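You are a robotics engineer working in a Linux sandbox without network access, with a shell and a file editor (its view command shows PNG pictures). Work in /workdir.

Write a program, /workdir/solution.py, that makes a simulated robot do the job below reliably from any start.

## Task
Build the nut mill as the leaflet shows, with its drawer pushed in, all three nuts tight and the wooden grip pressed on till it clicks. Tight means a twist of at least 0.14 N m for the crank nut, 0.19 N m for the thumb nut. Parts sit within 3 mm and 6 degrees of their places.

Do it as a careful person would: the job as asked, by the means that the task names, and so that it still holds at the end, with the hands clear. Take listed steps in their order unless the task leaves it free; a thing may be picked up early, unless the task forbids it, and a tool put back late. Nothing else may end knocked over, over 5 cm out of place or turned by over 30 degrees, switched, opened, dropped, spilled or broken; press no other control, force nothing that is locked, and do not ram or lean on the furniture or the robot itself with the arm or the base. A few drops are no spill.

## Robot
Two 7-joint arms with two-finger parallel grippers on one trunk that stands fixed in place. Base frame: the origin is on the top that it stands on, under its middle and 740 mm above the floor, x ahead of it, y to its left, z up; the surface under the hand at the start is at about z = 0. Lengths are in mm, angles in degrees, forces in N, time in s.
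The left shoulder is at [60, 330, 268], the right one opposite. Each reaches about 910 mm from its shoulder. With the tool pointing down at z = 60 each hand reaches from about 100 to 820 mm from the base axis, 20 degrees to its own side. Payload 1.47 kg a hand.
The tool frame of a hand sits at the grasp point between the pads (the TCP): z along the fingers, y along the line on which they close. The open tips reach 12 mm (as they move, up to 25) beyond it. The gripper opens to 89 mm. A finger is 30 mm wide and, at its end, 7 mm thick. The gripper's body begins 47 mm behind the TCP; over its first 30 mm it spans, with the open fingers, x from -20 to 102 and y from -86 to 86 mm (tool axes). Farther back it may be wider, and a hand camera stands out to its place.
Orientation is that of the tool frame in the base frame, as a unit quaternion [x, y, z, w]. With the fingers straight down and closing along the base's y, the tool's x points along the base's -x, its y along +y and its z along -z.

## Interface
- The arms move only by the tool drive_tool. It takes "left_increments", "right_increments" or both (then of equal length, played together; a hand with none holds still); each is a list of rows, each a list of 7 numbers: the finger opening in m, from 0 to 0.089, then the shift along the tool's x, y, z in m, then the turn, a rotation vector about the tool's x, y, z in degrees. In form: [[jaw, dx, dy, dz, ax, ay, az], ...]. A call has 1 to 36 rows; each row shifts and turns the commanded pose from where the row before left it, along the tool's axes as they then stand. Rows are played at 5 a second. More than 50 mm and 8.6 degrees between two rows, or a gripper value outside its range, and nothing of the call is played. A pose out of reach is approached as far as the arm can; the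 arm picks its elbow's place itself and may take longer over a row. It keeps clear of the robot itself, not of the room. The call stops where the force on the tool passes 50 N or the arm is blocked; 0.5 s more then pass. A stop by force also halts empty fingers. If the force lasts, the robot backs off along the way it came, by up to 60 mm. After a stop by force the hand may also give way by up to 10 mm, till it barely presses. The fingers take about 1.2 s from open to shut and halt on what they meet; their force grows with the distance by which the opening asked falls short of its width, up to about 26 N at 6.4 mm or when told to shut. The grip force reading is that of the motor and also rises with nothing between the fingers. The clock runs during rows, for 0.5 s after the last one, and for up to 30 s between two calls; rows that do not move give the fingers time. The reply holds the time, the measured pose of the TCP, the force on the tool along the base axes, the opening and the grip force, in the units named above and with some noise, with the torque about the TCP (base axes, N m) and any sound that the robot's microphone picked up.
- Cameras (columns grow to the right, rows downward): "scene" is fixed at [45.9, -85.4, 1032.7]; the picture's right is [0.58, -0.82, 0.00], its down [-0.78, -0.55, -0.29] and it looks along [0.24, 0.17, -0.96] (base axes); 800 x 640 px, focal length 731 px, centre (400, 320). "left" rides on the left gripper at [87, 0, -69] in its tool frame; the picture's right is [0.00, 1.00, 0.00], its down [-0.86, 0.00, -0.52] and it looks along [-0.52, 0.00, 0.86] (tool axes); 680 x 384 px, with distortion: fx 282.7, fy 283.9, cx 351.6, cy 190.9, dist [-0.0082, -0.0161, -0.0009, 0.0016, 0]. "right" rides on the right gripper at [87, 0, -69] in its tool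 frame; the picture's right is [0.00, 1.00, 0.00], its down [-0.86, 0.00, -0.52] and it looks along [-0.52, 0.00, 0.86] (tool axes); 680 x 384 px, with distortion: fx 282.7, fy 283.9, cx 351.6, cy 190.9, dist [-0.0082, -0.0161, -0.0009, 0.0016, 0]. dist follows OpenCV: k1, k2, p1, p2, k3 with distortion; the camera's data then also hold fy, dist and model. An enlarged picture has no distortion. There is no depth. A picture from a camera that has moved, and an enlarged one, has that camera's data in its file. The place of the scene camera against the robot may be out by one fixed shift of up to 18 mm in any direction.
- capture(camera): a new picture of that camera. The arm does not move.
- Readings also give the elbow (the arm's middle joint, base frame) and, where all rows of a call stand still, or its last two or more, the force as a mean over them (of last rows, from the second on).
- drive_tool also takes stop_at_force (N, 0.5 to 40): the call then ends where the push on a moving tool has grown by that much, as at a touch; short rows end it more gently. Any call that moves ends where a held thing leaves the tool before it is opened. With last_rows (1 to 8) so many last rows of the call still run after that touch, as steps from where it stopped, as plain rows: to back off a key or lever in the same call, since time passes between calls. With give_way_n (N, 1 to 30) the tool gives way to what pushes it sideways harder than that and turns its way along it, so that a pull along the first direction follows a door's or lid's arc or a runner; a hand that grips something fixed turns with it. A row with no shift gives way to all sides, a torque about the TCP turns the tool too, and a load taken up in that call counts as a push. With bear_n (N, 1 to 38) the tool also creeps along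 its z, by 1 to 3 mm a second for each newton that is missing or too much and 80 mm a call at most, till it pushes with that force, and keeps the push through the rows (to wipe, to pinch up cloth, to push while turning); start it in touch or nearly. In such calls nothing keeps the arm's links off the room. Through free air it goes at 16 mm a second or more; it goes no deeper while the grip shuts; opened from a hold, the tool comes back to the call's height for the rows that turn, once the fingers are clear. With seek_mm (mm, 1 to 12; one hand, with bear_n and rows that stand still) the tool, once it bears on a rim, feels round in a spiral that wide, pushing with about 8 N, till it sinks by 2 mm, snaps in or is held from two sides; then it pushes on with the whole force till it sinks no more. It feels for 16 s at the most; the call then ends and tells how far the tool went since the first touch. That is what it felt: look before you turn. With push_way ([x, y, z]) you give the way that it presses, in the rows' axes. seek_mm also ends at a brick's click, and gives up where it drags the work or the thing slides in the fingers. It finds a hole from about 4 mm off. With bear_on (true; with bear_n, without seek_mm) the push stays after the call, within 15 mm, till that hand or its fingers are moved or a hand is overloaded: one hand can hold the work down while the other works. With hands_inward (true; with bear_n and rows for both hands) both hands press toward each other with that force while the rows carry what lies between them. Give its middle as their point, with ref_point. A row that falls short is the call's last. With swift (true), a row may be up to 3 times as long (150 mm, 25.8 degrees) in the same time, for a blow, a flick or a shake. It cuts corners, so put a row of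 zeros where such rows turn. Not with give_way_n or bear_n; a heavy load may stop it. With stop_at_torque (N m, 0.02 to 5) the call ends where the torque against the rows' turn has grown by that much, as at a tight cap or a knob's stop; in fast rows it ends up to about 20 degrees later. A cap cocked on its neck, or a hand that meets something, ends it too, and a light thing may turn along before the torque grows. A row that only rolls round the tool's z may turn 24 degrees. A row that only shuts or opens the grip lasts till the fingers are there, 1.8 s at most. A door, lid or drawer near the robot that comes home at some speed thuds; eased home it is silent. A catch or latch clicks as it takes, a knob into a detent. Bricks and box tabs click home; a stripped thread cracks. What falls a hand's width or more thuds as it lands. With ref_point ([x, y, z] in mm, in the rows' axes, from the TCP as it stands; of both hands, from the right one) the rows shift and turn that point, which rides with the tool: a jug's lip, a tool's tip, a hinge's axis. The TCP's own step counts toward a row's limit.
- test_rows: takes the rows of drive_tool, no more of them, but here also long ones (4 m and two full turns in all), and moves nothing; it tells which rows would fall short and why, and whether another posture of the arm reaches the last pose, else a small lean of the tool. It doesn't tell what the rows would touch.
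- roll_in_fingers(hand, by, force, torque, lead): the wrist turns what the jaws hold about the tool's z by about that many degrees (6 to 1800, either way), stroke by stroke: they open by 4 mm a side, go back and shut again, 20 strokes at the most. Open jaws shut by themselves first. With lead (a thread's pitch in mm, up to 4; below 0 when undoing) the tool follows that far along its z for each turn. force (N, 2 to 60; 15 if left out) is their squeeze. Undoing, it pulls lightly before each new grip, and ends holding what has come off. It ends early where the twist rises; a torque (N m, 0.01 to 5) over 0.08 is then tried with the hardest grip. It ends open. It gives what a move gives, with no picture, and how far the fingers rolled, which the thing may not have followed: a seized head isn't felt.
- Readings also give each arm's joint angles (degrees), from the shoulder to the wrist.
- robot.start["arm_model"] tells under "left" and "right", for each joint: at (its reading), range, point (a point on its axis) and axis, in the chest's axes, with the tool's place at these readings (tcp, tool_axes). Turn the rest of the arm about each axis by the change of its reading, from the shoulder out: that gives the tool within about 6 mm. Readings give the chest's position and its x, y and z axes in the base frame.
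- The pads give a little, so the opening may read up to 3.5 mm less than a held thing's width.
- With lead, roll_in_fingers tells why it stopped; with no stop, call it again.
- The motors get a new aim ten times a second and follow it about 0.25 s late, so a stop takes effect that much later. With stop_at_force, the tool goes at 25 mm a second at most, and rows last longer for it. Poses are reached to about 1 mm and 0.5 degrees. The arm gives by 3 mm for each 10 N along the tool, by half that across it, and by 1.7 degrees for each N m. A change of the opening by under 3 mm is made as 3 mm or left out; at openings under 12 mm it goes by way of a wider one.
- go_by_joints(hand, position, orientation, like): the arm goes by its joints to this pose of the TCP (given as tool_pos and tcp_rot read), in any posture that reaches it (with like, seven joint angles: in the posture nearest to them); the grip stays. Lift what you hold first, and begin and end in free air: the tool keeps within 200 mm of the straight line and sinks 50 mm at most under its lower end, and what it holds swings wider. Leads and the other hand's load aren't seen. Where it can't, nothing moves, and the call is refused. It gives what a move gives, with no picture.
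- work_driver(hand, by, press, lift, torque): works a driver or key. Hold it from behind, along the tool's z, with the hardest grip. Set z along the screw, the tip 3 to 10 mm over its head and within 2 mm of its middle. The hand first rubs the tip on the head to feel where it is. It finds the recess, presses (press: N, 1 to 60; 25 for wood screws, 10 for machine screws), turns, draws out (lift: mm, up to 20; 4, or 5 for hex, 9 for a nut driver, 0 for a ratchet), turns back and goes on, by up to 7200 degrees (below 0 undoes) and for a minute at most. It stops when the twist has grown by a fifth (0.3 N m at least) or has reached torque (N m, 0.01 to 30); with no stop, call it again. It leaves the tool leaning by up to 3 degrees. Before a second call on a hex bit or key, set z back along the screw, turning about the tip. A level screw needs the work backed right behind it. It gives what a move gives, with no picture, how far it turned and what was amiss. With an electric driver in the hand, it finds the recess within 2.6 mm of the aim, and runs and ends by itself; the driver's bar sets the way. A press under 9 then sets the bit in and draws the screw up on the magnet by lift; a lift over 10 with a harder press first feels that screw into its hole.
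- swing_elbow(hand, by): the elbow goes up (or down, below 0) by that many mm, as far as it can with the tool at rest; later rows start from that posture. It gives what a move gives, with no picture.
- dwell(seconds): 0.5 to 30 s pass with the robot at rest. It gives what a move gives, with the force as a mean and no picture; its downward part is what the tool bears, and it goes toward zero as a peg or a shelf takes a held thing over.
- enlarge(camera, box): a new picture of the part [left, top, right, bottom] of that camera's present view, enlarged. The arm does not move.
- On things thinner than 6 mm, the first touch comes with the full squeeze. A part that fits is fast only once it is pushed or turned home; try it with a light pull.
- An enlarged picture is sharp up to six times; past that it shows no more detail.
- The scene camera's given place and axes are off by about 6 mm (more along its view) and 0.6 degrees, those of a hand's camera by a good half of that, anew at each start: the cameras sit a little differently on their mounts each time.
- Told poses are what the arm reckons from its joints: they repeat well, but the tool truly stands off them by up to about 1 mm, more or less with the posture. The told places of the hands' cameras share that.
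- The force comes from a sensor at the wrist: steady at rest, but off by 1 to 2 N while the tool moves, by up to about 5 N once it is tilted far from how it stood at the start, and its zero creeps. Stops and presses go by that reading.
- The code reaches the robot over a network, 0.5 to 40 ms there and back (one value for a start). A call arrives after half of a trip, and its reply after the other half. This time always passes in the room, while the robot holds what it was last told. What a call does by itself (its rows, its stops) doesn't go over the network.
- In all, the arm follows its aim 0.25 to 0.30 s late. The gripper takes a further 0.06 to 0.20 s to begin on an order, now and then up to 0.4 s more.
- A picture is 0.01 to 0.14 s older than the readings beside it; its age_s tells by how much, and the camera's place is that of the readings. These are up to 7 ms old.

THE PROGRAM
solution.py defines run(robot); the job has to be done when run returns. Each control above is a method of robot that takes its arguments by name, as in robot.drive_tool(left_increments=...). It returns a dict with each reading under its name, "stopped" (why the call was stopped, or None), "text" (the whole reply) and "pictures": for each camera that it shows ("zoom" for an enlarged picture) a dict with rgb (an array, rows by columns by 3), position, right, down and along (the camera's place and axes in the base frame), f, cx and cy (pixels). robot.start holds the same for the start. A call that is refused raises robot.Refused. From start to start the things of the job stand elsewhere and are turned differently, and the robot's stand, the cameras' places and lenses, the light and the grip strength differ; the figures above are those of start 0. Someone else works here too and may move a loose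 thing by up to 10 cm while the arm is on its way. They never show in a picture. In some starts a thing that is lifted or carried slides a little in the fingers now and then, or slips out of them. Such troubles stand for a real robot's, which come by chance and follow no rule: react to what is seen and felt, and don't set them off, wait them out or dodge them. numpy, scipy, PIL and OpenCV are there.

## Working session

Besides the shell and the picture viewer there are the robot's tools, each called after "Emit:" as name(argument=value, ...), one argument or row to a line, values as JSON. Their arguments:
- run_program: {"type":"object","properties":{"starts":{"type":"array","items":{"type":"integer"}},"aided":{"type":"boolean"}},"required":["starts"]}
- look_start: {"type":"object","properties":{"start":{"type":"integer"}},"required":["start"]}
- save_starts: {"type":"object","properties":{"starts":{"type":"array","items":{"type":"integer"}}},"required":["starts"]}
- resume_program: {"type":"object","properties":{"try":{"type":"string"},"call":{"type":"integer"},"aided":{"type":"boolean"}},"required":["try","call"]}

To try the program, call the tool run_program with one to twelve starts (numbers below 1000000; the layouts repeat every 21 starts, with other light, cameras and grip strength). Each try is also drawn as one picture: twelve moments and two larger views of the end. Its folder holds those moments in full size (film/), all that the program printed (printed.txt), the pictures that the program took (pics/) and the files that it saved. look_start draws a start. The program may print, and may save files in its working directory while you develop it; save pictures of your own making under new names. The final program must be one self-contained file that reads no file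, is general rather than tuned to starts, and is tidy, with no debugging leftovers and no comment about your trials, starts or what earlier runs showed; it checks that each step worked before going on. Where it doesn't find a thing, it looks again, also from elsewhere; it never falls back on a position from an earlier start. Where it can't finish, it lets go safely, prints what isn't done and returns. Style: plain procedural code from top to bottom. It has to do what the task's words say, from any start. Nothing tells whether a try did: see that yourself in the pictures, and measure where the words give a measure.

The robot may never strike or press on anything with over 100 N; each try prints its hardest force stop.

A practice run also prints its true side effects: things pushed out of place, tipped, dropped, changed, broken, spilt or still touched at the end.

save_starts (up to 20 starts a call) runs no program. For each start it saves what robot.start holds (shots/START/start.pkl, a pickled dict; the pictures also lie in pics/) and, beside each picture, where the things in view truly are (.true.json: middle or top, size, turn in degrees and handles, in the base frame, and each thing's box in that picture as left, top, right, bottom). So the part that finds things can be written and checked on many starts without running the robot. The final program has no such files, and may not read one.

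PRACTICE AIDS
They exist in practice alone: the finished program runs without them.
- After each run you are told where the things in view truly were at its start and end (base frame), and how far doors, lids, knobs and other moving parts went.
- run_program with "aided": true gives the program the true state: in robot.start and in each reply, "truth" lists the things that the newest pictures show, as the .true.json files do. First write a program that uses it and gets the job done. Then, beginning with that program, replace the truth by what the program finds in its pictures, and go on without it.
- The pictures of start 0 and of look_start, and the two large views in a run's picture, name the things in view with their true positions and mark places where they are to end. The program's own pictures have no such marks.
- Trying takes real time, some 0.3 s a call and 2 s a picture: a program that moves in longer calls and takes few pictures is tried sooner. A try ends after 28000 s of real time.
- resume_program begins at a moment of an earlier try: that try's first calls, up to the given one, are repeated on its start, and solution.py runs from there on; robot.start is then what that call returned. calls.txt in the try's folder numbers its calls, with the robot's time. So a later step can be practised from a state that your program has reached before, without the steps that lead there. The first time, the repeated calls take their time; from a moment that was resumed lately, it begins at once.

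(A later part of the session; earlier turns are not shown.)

```bash
cd /workdir; cat src/30_fitting.py src/35_colours.py src/40_hands.py src/43_things.py
```

```text
# ---------------------------------------------------------------------------------------------
# Fitting shapes to pictures
# ---------------------------------------------------------------------------------------------

def project(view, points):
    """Pixels and depths of points."""
    q = (np.asarray(points, float) - view['pose'][:3, 3]) @ view['pose'][:3, :3]
    depth = np.maximum(q[..., 2], 1e-3)
    return view['centre'] + view['f'] * q[..., :2] / depth[..., None], depth


def onto_level(view, pixels, z=0):
    """Where the rays of pixels meet the level z."""
    flat = (np.asarray(pixels, float) - view['centre']) / view['f']
    rays = np.concatenate([flat, np.ones_like(flat[..., :1])], -1) @ view['pose'][:3, :3].T
    eye = view['pose'][:3, 3]
    return eye + rays * (z - eye[2]) / np.minimum(rays[..., 2:], -1e-3)


def in_picture(view, pixels, border=2):
    size = np.array(view['rgb'].shape[1::-1])
    return ((pixels >= border) & (pixels <= size - 1 - border)).all(-1)


def sample(image, pixels):
    """Image values at an array (rows by columns by 2) of pixels."""
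    grid = np.ascontiguousarray(pixels, np.float32)
    return cv2.remap(image, grid, None, cv2.INTER_LINEAR, borderMode=cv2.BORDER_REPLICATE)


def cropped(view, points):
    """The part of the view that holds the points."""
    pixels, size = project(view, points)[0], np.array(view['rgb'].shape[1::-1])
    (x0, y0), (x1, y1) = (pixels.min(0) - 12).clip(0, size - 9).astype(int), (pixels.max(0) + 12).clip(9, size).astype(int)
    return dict(view, rgb=view['rgb'][y0:y1, x0:x1], centre=view['centre'] - (x0, y0), slopes={}, colours=None)


def slopes(view, blur):
    """The picture's colour gradient as a tensor (xx, xy, yy), in contrast per edge."""
    blur = 2 ** (round(2 * np.log2(max(blur, 1))) / 2)
    if blur not in view['slopes']:
        tone = cv2.GaussianBlur(np.sqrt(view['rgb'] / view['light'] + 0.01).astype(np.float32), (0, 0), blur)
        tone = 2.5 * tone - 1.5 * tone.mean(2, keepdims=True)
        gx, gy = (cv2.Scharr(tone, -1, *d) * np.float32(2.5 * blur / 32) for d in ((1, 0), (0, 1)))
        view['slopes'][blur] = np.dstack([(gx * gx).mean(2), (gx * gy).mean(2), (gy * gy).mean(2)])
    return view['slopes'][blur]


def edge_strength(view, pixels, normals, blur):
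    """Contrast across edges, from 0 to 1; pixels has a row for each normal."""
    xx, xy, yy = np.moveaxis(sample(slopes(view, blur), pixels), -1, 0)
    nx, ny = normals[:, :1], normals[:, 1:]
    across = (xx * nx * nx + 2 * xy * nx * ny + yy * ny * ny).clip(0)
    return (np.sqrt(across) - 1.5 * np.sqrt((xx + yy - across).clip(0))).clip(0)


def visible_edges(form, pose, view, others=()):
    """The shape's edge points that the view shows, with their pixels, normals and depths."""
    eye = view['pose'][:3, 3]
    members = [(form, pose)] + [(part, pose @ seat) for part, seat in form.get('fitted', ())]
    edges = [(np.vstack([part['edges'], *outlines(part, carry(inverse(at), eye))]), at) for part, at in members]
    points = np.vstack([carry(at, some[:, :3]) for some, at in edges])
    tangents = np.vstack([some[:, 3:] @ at[:3, :3].T for some, at in edges])
    pixels, depth = project(view, points)
    along = (project(view, points + 0.1 * tangents)[0] - pixels) * depth[:, None] / view['f']
    length = np.linalg.norm(along, axis=1)
    keep = in_picture(view, pixels, 4) & (length > 0.02) & (depth > 20)
    keep[keep] = ~hidden(points[keep], eye, [*members, *others])
    keep[keep] = ~hidden(points[keep], eye, view['screens'], -1.5)
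    return points[keep], pixels[keep], along[keep, ::-1] * [1, -1] / length[keep, None], depth[keep]


def edge_misses(form, pose, view, span, others=()):
    """For each edge point: itself, the way in space across it, the picture's offset, a weight, a pixel's size."""
    points, pixels, normals, depth = visible_edges(form, pose, view, others)
    if len(points) < 3:
        return np.zeros((0, 3)), np.zeros((0, 3)), *np.zeros((3, 0))
    scale = view['f'] / depth
    span = max(span, 2 / np.median(scale))
    steps = np.linspace(-1.5 * span, 1.5 * span, 37)
    probes = pixels[:, None] + steps[:, None] * (normals * scale[:, None])[:, None]
    strength = edge_strength(view, probes, normals, span * np.median(scale) / 8)
    left, mid, right = strength[:, :-2], strength[:, 1:-1], strength[:, 2:]
    worth = ((mid > left) & (mid >= right)) * mid / (mid + 0.06) * np.exp(-(steps[1:-1] / span) ** 2)
    pick = np.arange(len(points)), worth.argmax(1)
    bend = np.minimum(left[pick] - 2 * mid[pick] + right[pick], -1e-9)
    offset = steps[1:-1][pick[1]] + (steps[1] - steps[0]) * ((left[pick] - right[pick]) / (2 * bend)).clip(-1, 1)
    slant = (normals * (pixels - view['centre'])).sum(1) / view['f']
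    weight = (worth[pick] > 0) * mid[pick] ** 2 / (mid[pick] ** 2 + 0.03 ** 2)
    return points, np.c_[normals, -slant] @ view['pose'][:3, :3].T, offset, weight, 1 / scale


def fit(form, pose, views, play, spans=(2, 1, 0.6, 0.4, 0.3), others=()):
    """Draws the shape onto the pictures' edges.

    play tells how far it may shift along and turn about the base's axes (six standard deviations).
    Gives the pose and the share of its edges that the pictures bear out.
    """
    play, moved, match = np.maximum(play, 1e-4), np.zeros(6), 0.0
    for span in spans:
        points, ways, offset, weight, pixel = map(np.concatenate, zip(*(
            edge_misses(form, pose, view, span, others) for view in views)))
        if len(points) < 12:
            return pose, 0.0
        rates = np.c_[ways, np.radians(np.cross(points - pose[:3, 3], ways))]
        step, miss = robust_step(rates, offset, weight, max(span, np.median(pixel)), play, moved)
        moved += step
        pose = pose_at(pose[:3, 3] + step[:3], spin(step[3:]) @ pose[:3, :3])
        match = np.mean(weight * np.exp(-(miss / np.hypot(0.3, 0.7 * pixel)) ** 2))
    return pose, match


def robust_step(rates, offset, weight, span, play, moved):
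    """Least squares that discounts stray edges and leans on the play; gives the step and what is left."""
    step = np.zeros(len(play))
    for width in (span, span / 2, span / 3, span / 3):
        trust = weight / (1 + ((offset - rates @ step) / width) ** 2) ** 2 * 300 / len(offset)
        step = np.linalg.solve(rates.T @ (trust[:, None] * rates) + np.diag(play ** -2.0),
                               rates.T @ (trust * offset) - moved / play ** 2)
    return step, offset - rates @ step


def sweep(form, poses, views, shifts, grain, others=()):
    """The best of the poses, each tried at all the shifts (about grain apart), and its score."""
    best, found = -1.0, poses[0]
    for pose in poses:
        total, count = np.zeros(len(shifts)), 8
        for view in views:
            points, _, normals, depth = visible_edges(form, pose, view, others)
            if len(points) > 8:
                some = slice(None, None, len(points) // 200 + 1)
                pixels = project(view, points[some, None] + shifts)[0]
                strength = edge_strength(view, pixels, normals[some], 0.6 * grain * view['f'] / np.median(depth))
                total += (strength / (strength + 0.06) * in_picture(view, pixels)).sum(0)
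                count += len(pixels)
        if total.max() / count > best:
            best, found = total.max() / count, shifted(pose, shifts[total.argmax()])
    return found, best


def level_grid(reach, grain):
    steps = np.arange(-round(reach / grain), round(reach / grain) + 1) * grain
    return np.array([(x, y, 0) for x in steps for y in steps if np.hypot(x, y) <= reach + grain / 2], float)


# ---------------------------------------------------------------------------------------------
# Colours
# ---------------------------------------------------------------------------------------------

TABLE, PALE, GREEN, RED, WOOD, BRASS, DARK = range(7)
TABLE_RGB = np.array([0.65, 0.82, 0.97])
# Red and blue over green, as logarithms, for all colours but the last.
HUES = np.array([(-0.22, 0.16), (0, 0), (-0.4, -0.17), (0.8, -0.05), (0.3, -0.35), (0.15, -0.8)], np.float32)
COLOUR_OF = {'body': GREEN, 'drawer': WOOD, 'ring': DARK, 'shaft': DARK, 'hopper': BRASS, 'spacer': DARK,
             'bar': GREEN, 'thumb nut': BRASS, 'bush': PALE, 'collar': PALE, 'crank': RED, 'crank nut': DARK,
             'grip': WOOD, 'board': WOOD, 'leaflet': PALE}


def light_in(rgb):
    """What white looks like in a picture, told from the blue table in it."""
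    tones = np.log(cv2.blur(rgb, (5, 5))[::4, ::4].reshape(-1, 3) + 1.0)
    tones = tones[tones[:, 1] > 3.4]
    hues = tones - tones[:, 1:2]
    table = hues[:, 2] > np.percentile(hues[:, 2], 88)
    for _ in range(4):
        table = np.linalg.norm(hues - np.median(hues[table], 0), axis=1) < 0.08
    return (np.exp(np.median(tones[table], 0)) / TABLE_RGB).astype(np.float32)


def colours(view):
    """The colour of each pixel."""
    if view.get('colours') is None:
        red, green, blue = np.moveaxis(np.log(cv2.GaussianBlur(view['rgb'] / view['light'], (0, 0), 0.7) + 0.03), -1, 0)
        nearest = np.argmin([(red - green - u) ** 2 + (blue - green - v) ** 2 for u, v in HUES], 0)
        dark = (green < -0.85) & (nearest <= PALE) | (green < -2.3)
        view['colours'] = np.where(dark, DARK, nearest).astype(np.uint8)
    return view['colours']


def silhouette(view, things, margin=0):
    """The pixels that the (shape, pose) pairs cover, grown by a margin."""
    mask = np.zeros(view['rgb'].shape[:2], np.uint8)
    for form, pose in things:
        for solid in form['solids']:
            if 'outer' in solid:
                points = np.vstack([rim(r + margin, z + dz, *solid['axis'])[::3, :3]
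                                    for r, z in solid['outer'] for dz in (-margin, margin)])
                points = carry(pose, points)
            else:
                points = corners(solid, pose, margin)
            pixels, depth = project(view, points)
            if (depth > 5).sum() > 2:
                cv2.fillConvexPoly(mask, cv2.convexHull(pixels[depth > 5].round().astype(np.int32)), 1)
    return mask > 0


def pick_out(view, image, points, outside):
    """The image's pixels at the points; those that the view misses get the outside value."""
    pixels, depth = project(view, points)
    inside = in_picture(view, pixels, 0) & (depth > 20)
    columns, rows = np.moveaxis(np.where(inside[..., None], pixels + 0.5, 0).astype(int), -1, 0)
    return np.where(inside, image[rows, columns], outside)
# ---------------------------------------------------------------------------------------------
# The hands
# ---------------------------------------------------------------------------------------------

HANDS = ('left', 'right')
WIDEST = 89


def call(work, control, **arguments):
    reply = getattr(work['robot'], control)(**arguments)
    if 'left_tool_pos' in reply:
        work['readings'] = reply
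    work['heard'] += ' '.join(line for line in reply['text'].splitlines() if line.startswith('heard'))
    return reply


def tool_pose(work, hand):
    readings = work['readings']
    return pose_at(readings[hand + '_tool_pos'], Rotation.from_quat(readings[hand + '_tcp_rot']).as_matrix())


def tool_axes(heading, pitch=0):
    """Fingers down, with the camera toward the heading; the pitch leans the wrist away from it."""
    return spin((0, 0, heading)) @ np.diag([1, -1, -1]) @ spin((0, pitch, 0))


def finger_reach(opening):
    """How far the finger tips stand beyond the grasp point."""
    return np.interp(opening, (0, 30, 45, 60, 76, 89), (25, 24.7, 23.6, 21.5, 17.5, 12))


def finger_blocks(opening):
    tip, pad, bulge = finger_reach(opening), opening / 2, 57 + opening / 3
    solids = []
    for half, thick, z0, z1 in ((15.5, 7.5, tip - 10, tip), (16, 12, tip - 41, tip - 10),
                                (14, 30, tip - 56, tip - 41), (14, bulge - pad, -90, tip - 56)):
        solids += [block(-half, half, pad, pad + thick, z0, z1), block(-half, half, -pad - thick, -pad, z0, z1)]
    return solids


def hand_shape(opening):
    body = [block(-25, 25, -52, 52, -80, -47), block(-38, 38, -52, 52, -150, -80), block(-57, -30, -16, 16, -122, -78)]
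    camera = [block(70, 108, -16, 16, -102, -63), block(30, 95, -12, 12, -132, -90)]
    return shape(finger_blocks(opening) + body + camera + [lathe([(46, -295), (46, -150)])])


def between(start, end, step, turn=8):
    """Poses along the straight way to the end, at most step and turn apart."""
    shift, twist = end[:3, 3] - start[:3, 3], spin_of(start[:3, :3].T @ end[:3, :3])
    count = int(max(np.linalg.norm(shift) / step, np.linalg.norm(twist) / turn)) + 1
    return [pose_at(start[:3, 3] + shift * t, start[:3, :3] @ spin(twist * t)) for t in np.arange(1, count + 1) / count]


def rows_through(work, hand, poses):
    rows, at = [], tool_pose(work, hand)
    for pose in poses:
        change, at = inverse(at) @ pose, pose
        rows.append([work['jaw'][hand] / 1000, *(change[:3, 3] / 1000).tolist(), *spin_of(change[:3, :3]).tolist()])
    return rows


def drive(work, hand, poses, **options):
    """Takes the tool through the poses; tells why it stopped early, if it did."""
    rows = rows_through(work, hand, poses)
    for first in range(0, len(rows), 36):
        reply = call(work, 'drive_tool', **{hand + '_increments': rows[first:first + 36]}, **options)
        if reply['stopped']:
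            return reply['stopped']
    return None


def go_straight(work, hand, pose, step=20, **options):
    return drive(work, hand, between(tool_pose(work, hand), pose, step) + [pose], **options)


def settle(work, hand, pose, within=0.25):
    """Corrects what the arm has fallen short of the pose in free air."""
    for _ in range(5):
        miss = inverse(tool_pose(work, hand)) @ pose
        if np.linalg.norm(miss[:3, 3]) < within and np.linalg.norm(spin_of(miss[:3, :3])) < 1.5 * within:
            break
        go_straight(work, hand, pose)


def set_jaw(work, hand, opening):
    work['jaw'][hand] = float(np.clip(opening, 0, WIDEST))
    drive(work, hand, [tool_pose(work, hand)] * 2)


def opening_of(work, hand):
    return work['readings'][hand + '_opening']


def push_to(work, hand, pose, force):
    """Goes straight to the pose, or till it feels that force; gives how far short it ends."""
    way = pose[:3, 3] - tool_pose(work, hand)[:3, 3]
    go_straight(work, hand, pose, 4.5, stop_at_force=force)
    return (pose[:3, 3] - tool_pose(work, hand)[:3, 3]) @ way / max(np.linalg.norm(way), 0.1)


def rise(work, hand, height):
    go_straight(work, hand, shifted(tool_pose(work, hand), height * UP), 12)
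# ---------------------------------------------------------------------------------------------
# What is known of the things: each stands at a pose, sits on another, or is in a hand
# ---------------------------------------------------------------------------------------------

def pose_of(work, name):
    thing = work['things'][name]
    if 'hand' in thing:
        return tool_pose(work, thing['hand']) @ thing['in hand']
    return pose_of(work, thing['on']) @ thing['seat'] if 'on' in thing else thing['pose']


def note_pose(work, name, pose, doubt=0):
    parent = work['things'].get(name, {}).get('on')
    place = {'on': parent, 'seat': inverse(pose_of(work, parent)) @ pose} if parent else {'pose': pose}
    work['things'][name] = dict(place, doubt=doubt)


def riders(work, name):
    return [other for other, thing in work['things'].items() if thing.get('on') == name]


def built(work, name):
    return name in riders(work, 'body')


def loose_parts(work):
    return [name for name in PARTS if 'pose' in work['things'].get(name, {})]


def held_by(work, hand):
    return next((name for name, thing in work['things'].items() if thing.get('hand') == hand), None)


def form_of(work, name):
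    """A thing's shape, together with the parts that sit on it."""
    return dict(shape_of(name), fitted=[(shape_of(other), work['things'][other]['seat']) for other in riders(work, name)])


def things_near(work, place, name):
    """The shapes and poses of the things that may hide some of the named one at that place."""
    return [(shape_of(other), pose_of(work, other)) for other in work['things'] if other not in (name, *riders(work, name))
            and distance_to(shape_of(other), carry(inverse(pose_of(work, other)), [place]))[0] < 130]


def neighbours(work, name):
    return things_near(work, pose_of(work, name)[:3, 3], name)


def obstacles(work, leave_out=()):
    """Points (x, y, z, doubt) on everything that stands on the table."""
    points = [work['clutter']]
    for name, thing in work['things'].items():
        if name not in leave_out and 'hand' not in thing:
            skin = carry(pose_of(work, name), surface(shape_of(name)))
            points.append(np.c_[skin, np.full(len(skin), thing['doubt'])])
    return np.vstack(points)
```

```bash
cd /workdir; cat src/45_routes.py src/50_looking.py
```

```text
# ---------------------------------------------------------------------------------------------
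# Room to move
# ---------------------------------------------------------------------------------------------

UPPER_ARM, FOREARM, WRIST_OFFSET, HAND_LENGTH, ARM_RADIUS = 297.7, 351.2, 76, 247, 75
ROOMY = 25


def arm_terms(work, hand, pose):
    """A tool pose as bearing and distance from the shoulder, height, roll, and lean (two terms)."""
    out = pose[:2, 3] - work['shoulder'][hand][:2]
    axes = spin((0, 0, -bearing(out))) @ pose[:3, :3]
    lean = shortest_turn((0, 0, -1), axes[:, 2])
    return np.array([bearing(out), np.linalg.norm(out), pose[2, 3], bearing(spin(-lean) @ axes[:, 0]), *lean[:2]])


def arm_pose(work, hand, terms):
    local = pose_at((terms[1], 0, terms[2]), spin((*terms[4:], 0)) @ tool_axes(terms[3]))
    return flat_pose(*work['shoulder'][hand][:2], 0, terms[0]) @ local


def forearm_line(work, hand, pose):
    """Points from the elbow, held up, to the wrist; None where the arm can't take the pose."""
    shoulder, along = work['shoulder'][hand], pose[:3, 2]
    out = np.append(pose[:2, 3] - shoulder[:2], 0)
    out = spin(shortest_turn((0, 0, -1), along)) @ out / np.linalg.norm(out)
    wrist = pose[:3, 3] - HAND_LENGTH * along - WRIST_OFFSET * out
    span = np.linalg.norm(wrist - shoulder)
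    if not 142 < span < UPPER_ARM + FOREARM - 12 or np.linalg.norm((wrist - shoulder)[:2]) < 95:
        return None
    way = (wrist - shoulder) / span
    up = np.array([0, 0, 1]) - way[2] * way
    ahead = (span ** 2 + UPPER_ARM ** 2 - FOREARM ** 2) / (2 * span)
    elbow = shoulder + ahead * way + np.sqrt(UPPER_ARM ** 2 - ahead ** 2) * up / np.linalg.norm(up)
    return np.linspace(elbow, wrist, 5)


def around(cloud, place, reach):
    return cloud[(np.abs(cloud[:, 0] - place[0]) < reach) & (np.abs(cloud[:, 1] - place[1]) < reach)]


def room_round(form, pose, cloud):
    """How far the shape is from the cloud, up to ROOMY."""
    points = carry(inverse(pose), cloud[:, :3])
    near = ((points > form['low'] - ROOMY) & (points < form['high'] + ROOMY)).all(1)
    return np.min(distance_to(form, points[near]) - cloud[near, 3], initial=ROOMY)


def clearance(work, hand, pose, opening, cloud, load=None):
    """How far hand, arm and load (a shape and its pose in the tool) stay from cloud, walls and table."""
    forearm = forearm_line(work, hand, pose)
    if forearm is None:
        return -np.inf
    form, ((_, right), (back, left)) = hand_shape(opening), work['table']
    low, high = extent(form, pose)
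    x, y, z, doubt = cloud.T
    near = cloud[(z > low[2] - ROOMY) & (x > low[0] - ROOMY) & (x < high[0] + ROOMY) & (y > low[1] - ROOMY) & (y < high[1] + ROOMY)]
    tall = cloud[z > forearm[:, 2].min() - ARM_RADIUS - ROOMY]
    gaps = [room_round(form, pose, near), 6 * low[2]]
    gaps += [np.min(np.linalg.norm(tall[:, :3] - point, axis=1) - ARM_RADIUS, initial=ROOMY) for point in forearm]
    low, high = np.minimum(low - 5, forearm.min(0) - ARM_RADIUS), np.maximum(high + 5, forearm.max(0) + ARM_RADIUS)
    gaps += [back - high[0], left - high[1], low[1] - right]
    if load:
        gaps.append(room_round(load[0], pose @ load[1], around(cloud, pose[:3, 3], 160)))
    return min(gaps)


def load_of(work, hand):
    name = held_by(work, hand)
    return name and (shape_of(name), work['things'][name]['in hand'])


def poses_via(work, hand, stops):
    """Tool poses, a row apart, on the way through a list of arm terms."""
    poses = []
    for a, b in zip(stops, stops[1:]):
        change = np.abs(b - a)
        length = np.linalg.norm([np.radians(change[0]) * max(a[1], b[1]), change[1], change[2]])
        turn = np.hypot(abs(b[0] + b[3] - a[0] - a[3]) + change[0] * np.radians(np.abs([a[4:], b[4:]]).max() * 1.5),
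                        np.linalg.norm(change[4:]))
        count = int(np.ceil(max(length / 36, turn / 7.5) - 0.01))
        poses += [arm_pose(work, hand, a + (b - a) * (i + 1) / count) for i in range(count)]
    return poses


def detours(start, goal, side):
    """Ever longer ways from one set of arm terms to another: up, across and down."""
    def raised(terms, height):
        return np.r_[terms[:2], max(terms[2], height), terms[3:]]

    yield [start, goal]
    for height in (max(start[2], goal[2]), max(start[2], goal[2]) + 40, 230, 280, 330):
        yield [start, raised(start, height), raised(goal, height), goal]
    dice = np.random.default_rng(0)
    for _ in range(150):
        middle = [side * dice.uniform(-45, 25), dice.uniform(270, 450), dice.uniform(170, 350)]
        first, last = (raised(terms, dice.uniform(terms[2], middle[2] + 1) if terms[2] < middle[2] else 0)
                       for terms in (start, goal))
        yield [start, first, np.r_[middle, start[3], 0, 0], np.r_[middle, goal[3], 0, 0], last, goal]


def in_reach(work, hand, poses):
    """Whether the robot can follow the poses without meeting itself or a joint's end."""
    stride = max(2, -(-len(poses) // 34))
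    rows = rows_through(work, hand, poses[::-stride][::-1])
    try:
        return 'every row is in reach' in call(work, 'test_rows', **{hand + '_increments': rows})['text']
    except work['robot'].Refused:
        return False


def find_route(work, hand, goal, onward=()):
    """Poses that lead to the goal through free air, or None; the arm must reach the onward poses too."""
    start, cloud, load = tool_pose(work, hand), obstacles(work), load_of(work, hand)
    opening = max(opening_of(work, hand), work['jaw'][hand])
    ends = [(pose[:3, 3], clearance(work, hand, pose, opening, cloud, load)) for pose in (start, goal)]

    def free(pose):
        need = min(12, *(max(gap, -3) - 1 + 0.1 * np.linalg.norm(pose[:3, 3] - place) for place, gap in ends))
        return clearance(work, hand, pose, opening, cloud, load) >= need

    refusals = 0
    for stops in detours(arm_terms(work, hand, start), arm_terms(work, hand, goal), np.sign(work['shoulder'][hand][1])):
        poses = poses_via(work, hand, stops) + [goal]
        checks = [pose for a, b in zip([start] + poses, poses) for pose in between(a, b, 18)]
        if all(map(free, checks[3::5])) and all(map(free, checks)):
            if in_reach(work, hand, poses + list(onward)):
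                return poses
            refusals += 1
            if refusals == 5:
                break
    return None


def follow(work, hand, route):
    """Moves along a route, with the elbow kept up."""
    for first in range(0, len(route), 30):
        forearm = forearm_line(work, hand, tool_pose(work, hand))
        if forearm is not None and np.linalg.norm(work['readings'][hand + '_elbow'] - forearm[0]) > 55:
            call(work, 'swing_elbow', hand=hand, by=300)
        leg = route[first:first + 30]
        stopped = drive(work, hand, leg + leg[-1:])
        if stopped or np.linalg.norm(tool_pose(work, hand)[:3, 3] - leg[-1][:3, 3]) > 5:
            raise RuntimeError(f'the {hand} hand did not get through ({stopped})')


def travel(work, hand, goal, onward=()):
    """Takes the hand to the goal if there is a way."""
    route = find_route(work, hand, goal, onward)
    if route:
        follow(work, hand, route)
    return bool(route)


def station(hand, x, y, heading, pitch, z=300):
    """A tool pose for the left hand, or its mirror image for the right one."""
    side = 1 if hand == 'left' else -1
    return pose_at((x, side * y, z), tool_axes(side * heading, pitch))


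def other_hand(hand):
    return HANDS[hand == 'left']


def park(work, hand, aside=0):
    """Takes the hand up and out of the other one's way."""
    for y in (330 + aside, 330):
        goal = station(hand, 390, y, 0, 0)
        if np.abs(tool_pose(work, hand) - goal).max() < 3 and abs(yaw_of(tool_pose(work, hand))) < 5 or travel(work, hand, goal):
            return
    raise RuntimeError(f'no way back for the {hand} hand')


def awkwardness(work, hand, pose, opening, cloud, height=0):
    """How ill a pose suits the hand, coming straight down to it from that height; infinite if it won't do."""
    terms, room = arm_terms(work, hand, pose), ROOMY
    if abs(terms[3]) > 158:
        return np.inf
    for z in spread(0, height, 18):
        room = min(room, clearance(work, hand, shifted(pose, z * UP), opening, cloud))
        if room < 1:
            return np.inf
    return 12 / room + (terms[3] / 120) ** 4 + np.linalg.norm(terms[4:]) / 12


def ranked(options, cost):
    """The options of finite cost, the cheapest first."""
    costs = [cost(option) for option in options]
    return [options[i] for i in np.argsort(costs, kind='stable') if np.isfinite(costs[i])]
# ---------------------------------------------------------------------------------------------
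# Looking with the hands' cameras
# ---------------------------------------------------------------------------------------------

LEVEL_PLAY = np.array([1, 1, 0, 0, 0, 1.0])


def camera_axes(picture):
    return Rotation.from_matrix(np.array([picture[key] for key in ('right', 'down', 'along')]).T).as_matrix()


def camera_of(work, hand, pose):
    """The hand's camera with the tool at that pose, as a view."""
    picture = work['robot'].start['pictures'][hand]
    return {'pose': pose @ work['mount'][hand] @ work['lens'][hand], 'f': picture['f'], 'rgb': picture['rgb'],
            'centre': np.array([picture['cx'], picture['cy']])}


def enlarged(work, hand, box):
    """A part of the hand camera's picture, as a view."""
    pose = tool_pose(work, hand)
    picture = call(work, 'enlarge', camera=hand, box=[int(value) for value in box])['pictures']['zoom']
    stand = pose_at(pose[:3, 3], camera_axes(picture))
    fingers = shape(finger_blocks(opening_of(work, hand)))
    return {'rgb': picture['rgb'], 'f': picture['f'], 'centre': np.array([picture['cx'], picture['cy']]) - 0.5,
            'hand': hand, 'stand': stand, 'pose': stand @ work['lens'][hand], 'slopes': {},
            'light': work['light'][hand], 'screens': [(fingers, pose)]}


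def look(work, hand, points):
    """A view from the hand's camera, enlarged to the points."""
    camera = camera_of(work, hand, tool_pose(work, hand))
    size = np.array(camera['rgb'].shape[1::-1])
    pixels = project(camera, points)[0].clip(0, size)
    share = np.clip(((np.ptp(pixels, axis=0) + 12) / size).max(), 1 / 6, 1)
    corner = np.clip((pixels.min(0) + pixels.max(0) - share * size) / 2, 0, size * (1 - share))
    return enlarged(work, hand, (*corner, *corner + share * size))


def lens_matrix(view):
    return np.array([[view['f'], 0, view['centre'][0]], [0, view['f'], view['centre'][1]], [0, 0, 1]])


def joined(whole, quarters):
    """The whole view at twice its size, with the enlarged quarters laid over it."""
    view = dict(whole, f=2 * whole['f'], centre=2 * whole['centre'] + 0.5, rgb=cv2.resize(whole['rgb'], None, fx=2, fy=2))
    for quarter in quarters:
        warp = lens_matrix(view) @ view['pose'][:3, :3].T @ quarter['pose'][:3, :3] @ np.linalg.inv(lens_matrix(quarter))
        cv2.warpPerspective(quarter['rgb'], warp, view['rgb'].shape[1::-1], view['rgb'], borderMode=cv2.BORDER_TRANSPARENT)
    return view


def look_wide(work, hand):
    """All that the hand's camera shows, in detail."""
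    height, width = work['robot'].start['pictures'][hand]['rgb'].shape[:2]
    boxes = np.array([(x, y, x + 0.54, y + 0.54) for y in (0, 0.46) for x in (0, 0.46)]) * (width, height, width, height)
    return joined(enlarged(work, hand, (0, 0, width, height)), [enlarged(work, hand, box) for box in boxes])


def find_near(form, pose, views, reach, swing=0, others=(), play=LEVEL_PLAY):
    """Fits a shape that is at most reach and swing (about the vertical) from the pose."""
    poses = [pose_at(pose[:3, 3], spin((0, 0, yaw)) @ pose[:3, :3]) for yaw in spread(-swing, swing, 2.5)]
    grain = max(0.5, reach / 10)
    pose = sweep(form, poses, views, level_grid(reach, grain), grain, others)[0]
    return fit(form, pose, views, play * 2, (2 * grain, 1, 0.6, 0.4, 0.3), others)


def calibrate(work, hand, names, views):
    """Finds how the camera sits on the hand, from views of some things from several sides."""
    views, marks, weights = [view for view in views if view['hand'] == hand], [], []
    for number, name in enumerate(names):
        form, rough, others = form_of(work, name), pose_of(work, name), neighbours(work, name)
        for view in views:
            view = cropped(view, corners(form, rough, 15))
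            if len(visible_edges(form, rough, view, others)[0]) > len(form['edges']) / 5:
                pose, match = find_near(form, rough, [view], 12, 2.5, others, np.array([2, 2, 2, 0.3, 0.3, 2]))
                points, ways, offset, weight, pixel = edge_misses(form, pose, view, 0.4, others)
                sights = points + ways * offset[:, None] - view['pose'][:3, 3]
                planes = ways - sights * ((ways * sights).sum(1) / (sights * sights).sum(1))[:, None]
                marks.append((number, view['stand'], carry(inverse(pose), points), planes @ view['pose'][:3, :3]))
                weights.append(weight * (match > 0.2) / np.hypot(0.7, pixel) ** 2)
    if len(marks) < 3:
        return False

    def guess(x):
        poses = [pose_of(work, name) for name in names]
        return (work['lens'][hand] @ pose_at(x[:3], spin(x[3:6])),
                [shifted(pose, (dx, dy, 0)) @ turned((0, 0, yaw)) for pose, (dx, dy, yaw) in zip(poses, x[6:].reshape(-1, 3))])

    def misses(x):
        lens, poses = guess(x)
        return np.concatenate([(carry(inverse(stand @ lens) @ poses[number], points) * planes).sum(1)
                               for number, stand, points, planes in marks])

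    play = np.array([3, 3, 3, 0.15, 0.15, 0.15] + [0.3 + 10 * work['things'][name]['doubt'] for name in names for _ in range(3)])
    x = np.zeros(len(play))
    for span in (12, 4, 1.5, 0.8):
        rates = np.array([misses(x) - misses(x + 0.01 * way) for way in np.eye(len(x))]).T / 0.01
        x += robust_step(rates, misses(x), np.concatenate(weights), span, play, x)[0]
    work['lens'][hand], poses = guess(x)
    for name, pose in zip(names, poses):
        note_pose(work, name, pose)
    for view in views:
        view['pose'] = view['stand'] @ work['lens'][hand]
    return True


def measure(work, hand, name, reach=6, swing=0):
    """Looks at a standing thing from where the hand is and corrects its pose; tells whether it is there."""
    kind, form, rough, others = kind_of(name), form_of(work, name), pose_of(work, name), neighbours(work, name)
    views = [look(work, hand, corners(form, rough, reach + 10))]
    play = np.array([1, 1, 1, 2, 2, 2]) if name == 'crank' else LEVEL_PLAY * (1, 1, 1, 1, 1, swing > 0)
    offers = []
    for start in [rough, half_turned(kind, rough)] if name == 'drawer' and not built(work, name) else [rough]:
        pose, match = find_near(form, start, views, reach, swing, others, play)
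        offers.append((match * (built(work, name) or colour_match(kind, pose, views)), pose))
    score, pose = max(offers, key=lambda offer: offer[0])
    log('   measure', name, P(pose), 'moved', (pose - rough)[:3, 3], '%.1f' % wrap(yaw_of(pose) - yaw_of(rough)), 'score', ['%.2f' % o[0] for o in offers])
    if score > 0.16:
        note_pose(work, name, pose)
    return score > 0.16


def measure_held(work, hand, name):
    """Corrects where the part sits between the fingers."""
    check_held(work, hand, name)
    form, rough, tool = shape_of(name), pose_of(work, name), tool_pose(work, hand)
    views = [look(work, hand, corners(form, rough, 12))]
    pose, match = fit(form, rough, views, np.array([0.7, 0.7, 0.5, 0.5, 0.5, 1]))
    pads = tool @ pose_at((0, 0, finger_reach(opening_of(work, hand)) - 7))
    slips = [pads @ turned((0, angle, 0)) @ inverse(pads) @ rough for angle in range(-24, 25, 3)]
    slipped = sweep(form, slips, views, level_grid(10, 1)[:, (0, 2, 1)] @ tool[:3, :3].T, 1)[0]
    slipped, better = fit(form, slipped, views, np.array([2, 2, 2, 3, 3, 3]))
    log('   held', name, *('%s %s %.2f' % (tool[:3, :3].T @ (p - rough)[:3, 3], tool[:3, :3].T @ spin_of(p[:3, :3] @ rough[:3, :3].T), m) for p, m in ((pose, match), (slipped, better))))
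    work['things'][name]['in hand'] = inverse(tool) @ (slipped if better > match + 0.08 else pose)


def check_held(work, hand, name):
    if opening_of(work, hand) < 4:
        del work['things'][name]
        raise RuntimeError(f'the {name} is not in the fingers')
```

```bash
cd /workdir; cat src/55_finding.py src/58_survey.py
```

```text
# ---------------------------------------------------------------------------------------------
# Finding things in wide views
# ---------------------------------------------------------------------------------------------

CELL = 5
LYING_TILT = {'grip': 82, 'hopper': 73, 'shaft': 96}
# Things that look much the same after half a turn, and the point that they turn about.
HALF_TURNS = {'drawer': (0, 9.8), 'crank': (37.5, 0), 'board': (0, 0)}


def half_turned(kind, pose):
    pivot = flat_pose(*HALF_TURNS[kind])
    return pose @ pivot @ turned((0, 0, 180)) @ inverse(pivot)


def stances(kind, fallen):
    """Rotations in which a part comes to rest."""
    turns = [(0, 0, 0)] + [(0, tilt, 0) for tilt in (-14, 12) if kind == 'crank']
    if kind == 'grip' or fallen and kind in (*ROUND, 'shaft'):
        turns.append((0, LYING_TILT.get(kind, 90), 0))
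    elif fallen:
        turns += [(90, 0, 0), (-90, 0, 0)]
    if fallen and kind not in (*TWO_FACED, 'shaft'):
        turns.append((0, 166 if kind == 'crank' else 180, 0))
    return [spin(turn) for turn in turns]


def level_cells(low, high, z=0):
    return np.stack(np.meshgrid(*map(np.arange, low, high, (CELL, CELL)), [z], indexing='ij'), -1)[:, :, 0]


def unexplained(work, view, margin=2.5):
    """Colours of the pixels that no known thing accounts for; the rest is -1."""
    known = [(shape_of(name), pose_of(work, name)) for name in work['things']]
    return np.where(silhouette(view, view['screens'] + known, margin), -1, colours(view).astype(np.int8))


def likely_places(kind, cells, views, images, count):
    """The cells that show the kind's colour in most views."""
    hits, seen = np.zeros((2, *cells.shape[:2]), np.float32)
    for view, image in zip(views, images):
        colour = pick_out(view, image, cells, -1)
        hits += colour == COLOUR_OF[kind]
        seen += colour >= 0
    size = np.mean((SHAPES[kind]['high'] - SHAPES[kind]['low'])[:2]) / CELL
    share = (hits / (seen + 0.5)) ** 2
    heat = cv2.GaussianBlur(share, (0, 0), 0.3 * size) - cv2.GaussianBlur(share, (0, 0), 0.8 * size)
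    if size < 10:
        heat -= cv2.GaussianBlur(share, (0, 0), 1.2 * size)
    places, least = [], max(0.01, 0.1 * heat.max())
    while len(places) < count and heat.max() > least:
        row, column = np.unravel_index(heat.argmax(), heat.shape)
        places.append(cells[row, column])
        cv2.circle(heat, (int(column), int(row)), int(0.6 * size) + 1, 0, -1)
    return places


def best_views(views, form, place, others):
    """The views that show best what may stand at the place, cut down to it."""
    reach = np.linalg.norm(form['high'] - form['low']) / 2 + 12
    box = place + np.array([(x, y, z) for x in (-reach, 0, reach) for y in (-reach, 0, reach) for z in (3, form['high'][2])])
    core, worth = (box + box.mean(0)) / 2, []
    for view in views:
        pixels, depth = project(view, core)
        shown = in_picture(view, pixels) & ~hidden(core, view['pose'][:3, 3], [*view['screens'], *others])
        worth.append(shown.mean() ** 2 * view['f'] / depth.mean())
    return [cropped(views[i], box) for i in np.argsort(worth)[::-1][:4] if worth[i] > 0.3 * max(worth)]


def colour_share(form, pose, colour, views):
    """How much of the shape's outline is filled with that colour."""
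    hits = total = 0
    for view in views:
        inside = silhouette(view, [(form, pose)], -1) & ~silhouette(view, view['screens'])
        hits, total = hits + (colours(view)[inside] == colour).sum(), total + inside.sum()
    return hits / (total + 20)


def colour_match(kind, pose, views):
    """How well the colours suit a part at that pose, from 0 to 1."""
    share = colour_share(SHAPES[kind], pose, COLOUR_OF[kind], views)
    knob = shape(SHAPES['drawer']['solids'][-1:])
    no_knob = colour_share(knob, pose, TABLE, views) if kind == 'drawer' else 0
    return min(1, (4 if kind in ('collar', 'shaft') else 2) * share) * (1 - 0.7 * no_knob)


def rated(kind, form, pose, views, others, span=2):
    """The pose drawn onto the views, after its score."""
    play = np.array([3, 3, 3, 5, 5, 5]) if kind == 'crank' else 3 * LEVEL_PLAY
    pose, match = fit(form, pose, views, play, (1.5 * span, span, 2, 1.2, 0.8), others)
    return match * colour_match(kind, pose, views), pose


def try_at(work, kind, form, place, views, fallen):
    """The pose near the place in which the thing suits the views best, after its score."""
    others = things_near(work, place, None)
    views = best_views(views, form, place, others)
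    size = np.linalg.norm((form['high'] - form['low'])[:2])
    grain, offers = max(1.5, size / 35), [(0, None)]
    for axes in stances(kind, fallen) if views else ():
        yaws = range(0, 180 if kind == 'body' else 360, 8 if size > 80 else 15) if kind not in ROUND or abs(axes[2, 2]) < 0.9 else [0]
        poses = [resting(form, spin((0, 0, yaw)) @ axes, place) for yaw in yaws]
        pose = sweep(form, poses, views[:2], level_grid(8 + size / 8, grain), grain, others)[0]
        offers.append(rated(kind, form, pose, views, others, 2 * grain))
        if kind in HALF_TURNS:
            offers.append(rated(kind, form, half_turned(kind, offers[-1][1]), views, others))
    return max(offers, key=lambda offer: offer[0])


def offers_for(work, kind, form, views, images, fallen=False):
    """Poses in which such a thing may rest, after their scores."""
    low, high = work['table']
    if 'body' in work['things']:
        middle = pose_of(work, 'body')[:2, 3]
        low, high = np.maximum(low, middle - 700), np.minimum(high, middle + 700)
    height = {'body': 55, 'board': 8, 'crank': 12, 'grip': 14, 'spacer': 30}.get(kind, 0.8 * form['high'][2])
    cells = level_cells(low, high, min(height, 12) if fallen else height)
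    places = likely_places(kind, cells, views, images, 3 if np.ptp(form['edges'][:, :2]) > 80 else 10)
    return [try_at(work, kind, form, place * (1, 1, 0), views, fallen) for place in places]


def still_there(work, name, views):
    """Whether the views show the thing where it was last."""
    form, pose, others = form_of(work, name), pose_of(work, name), neighbours(work, name)
    views = best_views(views, form, middle_of(form, pose) - UP * form['high'][2] / 2, others)
    score, found = rated(kind_of(name), form, pose, views, others) if views else (0, pose)
    log('   still there', name, '%.2f' % score, gap_between(pose, found))
    if score > 0.15:
        note_pose(work, name, found, 1)
    return score > 0.15


def overlaps(work, name, pose):
    """Whether a thing at that pose would take the room of another part."""
    form = shape_of(name)
    return any(np.mean(distance_to(shape_of(other), carry(inverse(pose_of(work, other)) @ pose, surface(form))) < 2) > 0.3
               or distance_to(form, carry(inverse(pose), [middle_of(shape_of(other), pose_of(work, other))]))[0] < 0
               for other in work['things'] if other in PARTS)


def find_parts(work, views, fallen):
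    """Adds the missing parts that the views show."""
    missing = [name for name in PARTS if name not in work['things']]
    images = [unexplained(work, view) for view in views] if missing else []
    offers = [(*offer, kind) for kind in sorted({kind_of(name) for name in missing})
              for offer in offers_for(work, kind, SHAPES[kind], views, images, fallen)]
    for score, pose, kind in sorted(offers, key=lambda offer: -offer[0]):
        name = next((name for name in missing if kind_of(name) == kind and name not in work['things']), None)
        if name and score > 0.22 and not overlaps(work, name, pose):
            note_pose(work, name, pose, 2)
            log('   found', name, P(pose), '%.2f' % score)


def find_stand(work, name, views):
    """Finds the mill's body or the board, with the parts that sit on it."""
    things = work['things']
    if name in things and still_there(work, name, views):
        return
    if name in things:
        group = {other: things.pop(other) for other in (*riders(work, name), name)}
    else:
        group = {part: {'on': name, 'seat': seat, 'doubt': 2} for part, seat in ON_BOARD.items() if name == 'board'}
    form = dict(SHAPES[name], fitted=[(shape_of(part), thing['seat']) for part, thing in group.items() if part != name])
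    offers = offers_for(work, name, form, views, [unexplained(work, view) for view in views])
    score, pose = max(offers, key=lambda offer: offer[0], default=(0, None))
    log('   found', name, pose is not None and P(pose), '%.2f' % score)
    if score > 0.08 or name in group:
        things.update(group)
    if score <= 0.08:
        raise RuntimeError(f'the {name} is not to be seen')
    if name == 'body' and name in group and pose[:3, 0] @ group[name]['pose'][:3, 0] < 0:
        pose = pose @ turned((0, 0, 180))
    note_pose(work, name, pose, 2)


def find_table(work, views):
    """Sets the bounds of the top that the views show; walls are taken to stand on them."""
    cells = level_cells((-100, -1000), (1000, 1200))
    blue = sum(pick_out(view, colours(view), cells, -1) == TABLE for view in views) > 0
    blue = cv2.morphologyEx(blue.astype(np.uint8), cv2.MORPH_OPEN, np.ones((7, 7)))
    labels, sizes = cv2.connectedComponentsWithStats(blue)[1:3]
    points = cells[np.isin(labels, 1 + np.flatnonzero(sizes[1:, 4] > 400))][:, :2]
    work['table'] = np.array([points.min(0), points.max(0)])


def find_leaflets(work, views):
    form, (near, far) = SHAPES['leaflet'], work['table']
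    shifts = np.array([(x, y, 0) for x in np.arange(far[0] - 150, far[0] - 60, 6) for y in np.arange(near[1], far[1], 6)])
    inner, outer = form['edges'][::4, :3] * (0.94, 0.95, 0.9) + (0, 0, 12), form['edges'][::4, :3] * (1.1, 1.05, 1)
    for name in ('leaflet 1', 'leaflet 2'):
        scores = np.zeros(len(shifts))
        for view in views:
            a, b = (pick_out(view, colours(view), shifts[:, None] + points, -1) for points in (inner, outer))
            scores += ((a == PALE) & (b == TABLE)).sum(1) - (a == TABLE).sum(1)
        place = shifts[scores.argmax()]
        near_views = [cropped(view, corners(form, pose_at(place), 20)) for view in views]
        pose, match = fit(form, pose_at(place), near_views, 10 * LEVEL_PLAY, (12, 6, 3, 2))
        log('   leaflet', P(pose), match, scores.max())
        if match > 0.12 and scores.max() > 20:
            note_pose(work, name, pose, 3)
        shifts = shifts[np.abs(shifts[:, 1] - place[1]) > 400]


def find_clutter(work, views):
    """Points on whatever else stands on the table: what several views show in front of it, and none as bare."""
    (x0, y0), (x1, y1) = work['table']
    top, images = shape([block(x0 + 15, x1 - 15, y0 + 15, y1 - 15, 0, 0)]), []
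    for view in views:
        rows, columns = np.indices(view['rgb'].shape[:2])[:, ::4, ::4]
        inside = buried(top, onto_level(view, np.dstack([columns, rows])).reshape(-1, 3), -0.1).reshape(rows.shape)
        shadows = (colours(view) == DARK) & (unexplained(work, view, 14) < 0)
        images.append((unexplained(work, view, 4) > TABLE) & ~shadows & (cv2.resize(np.uint8(inside), view['rgb'].shape[1::-1]) > 0))
    cells = level_cells(*work['table'])
    height = np.zeros(cells.shape[:2], np.float32)
    for z in range(3, 125, 8):
        votes, spots = np.zeros(height.size), np.arange(height.size)
        for view, image in zip(views, images):
            points = cells.reshape(-1, 3)[spots] + (0, 0, z)
            votes[spots] += pick_out(view, image, points, False)
            bare = pick_out(view, colours(view), points, -1) == TABLE
            votes[spots[bare]], spots = 0, spots[~bare]
        solid = cv2.morphologyEx(np.uint8(votes >= (2 if z < 90 else 3)).reshape(height.shape), cv2.MORPH_OPEN, np.ones((2, 2)))
        height[solid > 0] = z + 5
    work['height'] = height
    lowest = cv2.erode(height, np.ones((3, 3)))
    work['clutter'] = np.array([(*cells[i, j, :2], z, 4) for i, j in np.argwhere(height)
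                                for z in np.arange(height[i, j], lowest[i, j] - 1, -8)]).reshape(-1, 4)
# ---------------------------------------------------------------------------------------------
# Surveying the table
# ---------------------------------------------------------------------------------------------

# Where the left hand looks from (x, y, heading, pitch); the right one mirrors them.
STATIONS = ((400, 100, -34, 0), (420, 100, -34, 40), (450, 330, 0, 40), (400, 560, 25, 30), (340, 520, 25, 0), (390, 330, 0, 0))


def begin(robot):
    """All that the program knows, as it stands at the start."""
    start = robot.start
    work = {'robot': robot, 'readings': start, 'things': {}, 'heard': '', 'surveys': 0, 'builder': None,
            'clutter': np.zeros((0, 4)), 'kept free': np.zeros((0, 4)), 'table': None,
            'jaw': {}, 'shoulder': {}, 'mount': {}, 'lens': {}, 'light': {}}
    note_pose(work, 'mast', np.eye(4))
    for hand, base in zip(HANDS, ('arm base 1', 'arm base 2')):
        tool, picture = tool_pose(work, hand), start['pictures'][hand]
        axes = camera_axes(picture)
        work['jaw'][hand] = WIDEST
        work['shoulder'][hand] = np.add(start['chest position'], start['arm_model'][hand]['point'][0])
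        work['mount'][hand] = pose_at(axes=tool[:3, :3].T @ axes)
        work['lens'][hand] = pose_at(axes.T @ (picture['position'] - tool[:3, 3]))
        work['light'][hand] = light_in(picture['rgb'])
        note_pose(work, base, flat_pose(*work['shoulder'][hand][:2]))
    return work


def tour(work):
    """Wide views of the whole table, from somewhat different places each time."""
    views, dice = [], np.random.default_rng(work['surveys'])
    if work['table'] is None:
        for hand in HANDS:
            call(work, 'swing_elbow', hand=hand, by=300)
            views.append(look_wide(work, hand))
        find_table(work, views)
    else:
        park(work, 'left')
    for hand in HANDS[::-1]:
        set_jaw(work, hand, WIDEST)
        for place in STATIONS:
            change = dice.uniform(-1, 1, 4) * (40, 60, 25, 10) * (work['surveys'] > 0)
            if travel(work, hand, station(hand, *(place + change))):
                views.append(look_wide(work, hand))
        park(work, hand)
    work['surveys'] += 1
    return views


def look_from(work, hand, name, heading, place):
    """A view of a thing with the camera toward the heading; the place is from its top, turned with the heading."""
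    box = corners(shape_of(name), pose_of(work, name), 8)
    top, cloud = np.append(box[:, :2].mean(0), box[:, 2].max()), obstacles(work)
    for higher in (0, 60, 120):
        pose = pose_at(top + spin((0, 0, heading)) @ place + higher * UP, tool_axes(heading))
        if awkwardness(work, hand, pose, work['jaw'][hand], cloud) < 5 and travel(work, hand, pose):
            return look(work, hand, box)
    return None


def fly_round(work, hand):
    """Views of the mill from above, with the camera on different sides and at two heights."""
    out = bearing(pose_of(work, 'body')[:3, 3] - work['shoulder'][hand])
    places = ((-40, 0, 50), (0, 40, 110), (-60, -30, 50), (0, -40, 110), (20, 0, 50))
    views = [look_from(work, hand, 'body', out + roll, place) for roll, place in zip((-140, -70, 0, 70, 140), places)]
    return [view for view in views if view]


def find_front(work, hand):
    """Turns the body's axes so that the side with the slot, which bears bright letters, is at -y."""
    pose, turn = pose_of(work, 'body'), yaw_of(tool_pose(work, hand))
    sides = [(side, yaw_of(pose) + 90 * side + aside) for aside in (0, 25, -25, 50, -50) for side in (-1, 1)]
    for side, heading in sorted(sides[:2], key=lambda option: abs(wrap(option[1] - turn))) + sides[2:]:
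        view = look_from(work, hand, 'body', heading, (105, 0, 40))
        if view:
            letters = np.stack(np.meshgrid(np.r_[-65:-35, 35:65], [54 * side], np.r_[24:37], indexing='ij'), -1)[:, 0]
            red = sample(view['rgb'], project(view, carry(pose, letters))[0])[..., 0] / view['light'][0] + 0.02
            contrast = np.percentile(red, 93) / np.percentile(red, 30)
            log('   front', side, contrast)
            if (contrast > 1.9) == (side > 0):
                note_pose(work, 'body', pose @ turned((0, 0, 180)))
            return
    raise RuntimeError('neither side of the mill can be looked at')


def set_up(work, views):
    """Chooses the hand that builds, and calibrates both cameras."""
    mill = pose_of(work, 'body')[:3, 3]
    builder = min(HANDS, key=lambda hand: np.linalg.norm(mill - work['shoulder'][hand]))
    find_leaflets(work, views)
    calibrate(work, builder, ['body', 'board'], views + fly_round(work, builder))
    calibrate(work, other_hand(builder), ['body', 'board'], views)
    find_leaflets(work, views)
    find_front(work, builder)
    work['builder'] = builder
    log('   lens', *(work['lens'][h][:3, 3] for h in HANDS), 'body', P(pose_of(work, 'body')), 'table', work['table'].ravel())


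def survey(work):
    """Looks the whole table over and brings all that is known of it up to date."""
    views = tour(work)
    if not work['builder']:
        find_table(work, views)
    find_stand(work, 'body', views)
    find_stand(work, 'board', views)
    if not work['builder']:
        set_up(work, views)
    for name in loose_parts(work) + riders(work, 'board'):
        if not still_there(work, name, views):
            del work['things'][name]
    find_parts(work, views, False)
    find_parts(work, views, True)
    find_clutter(work, views)
```

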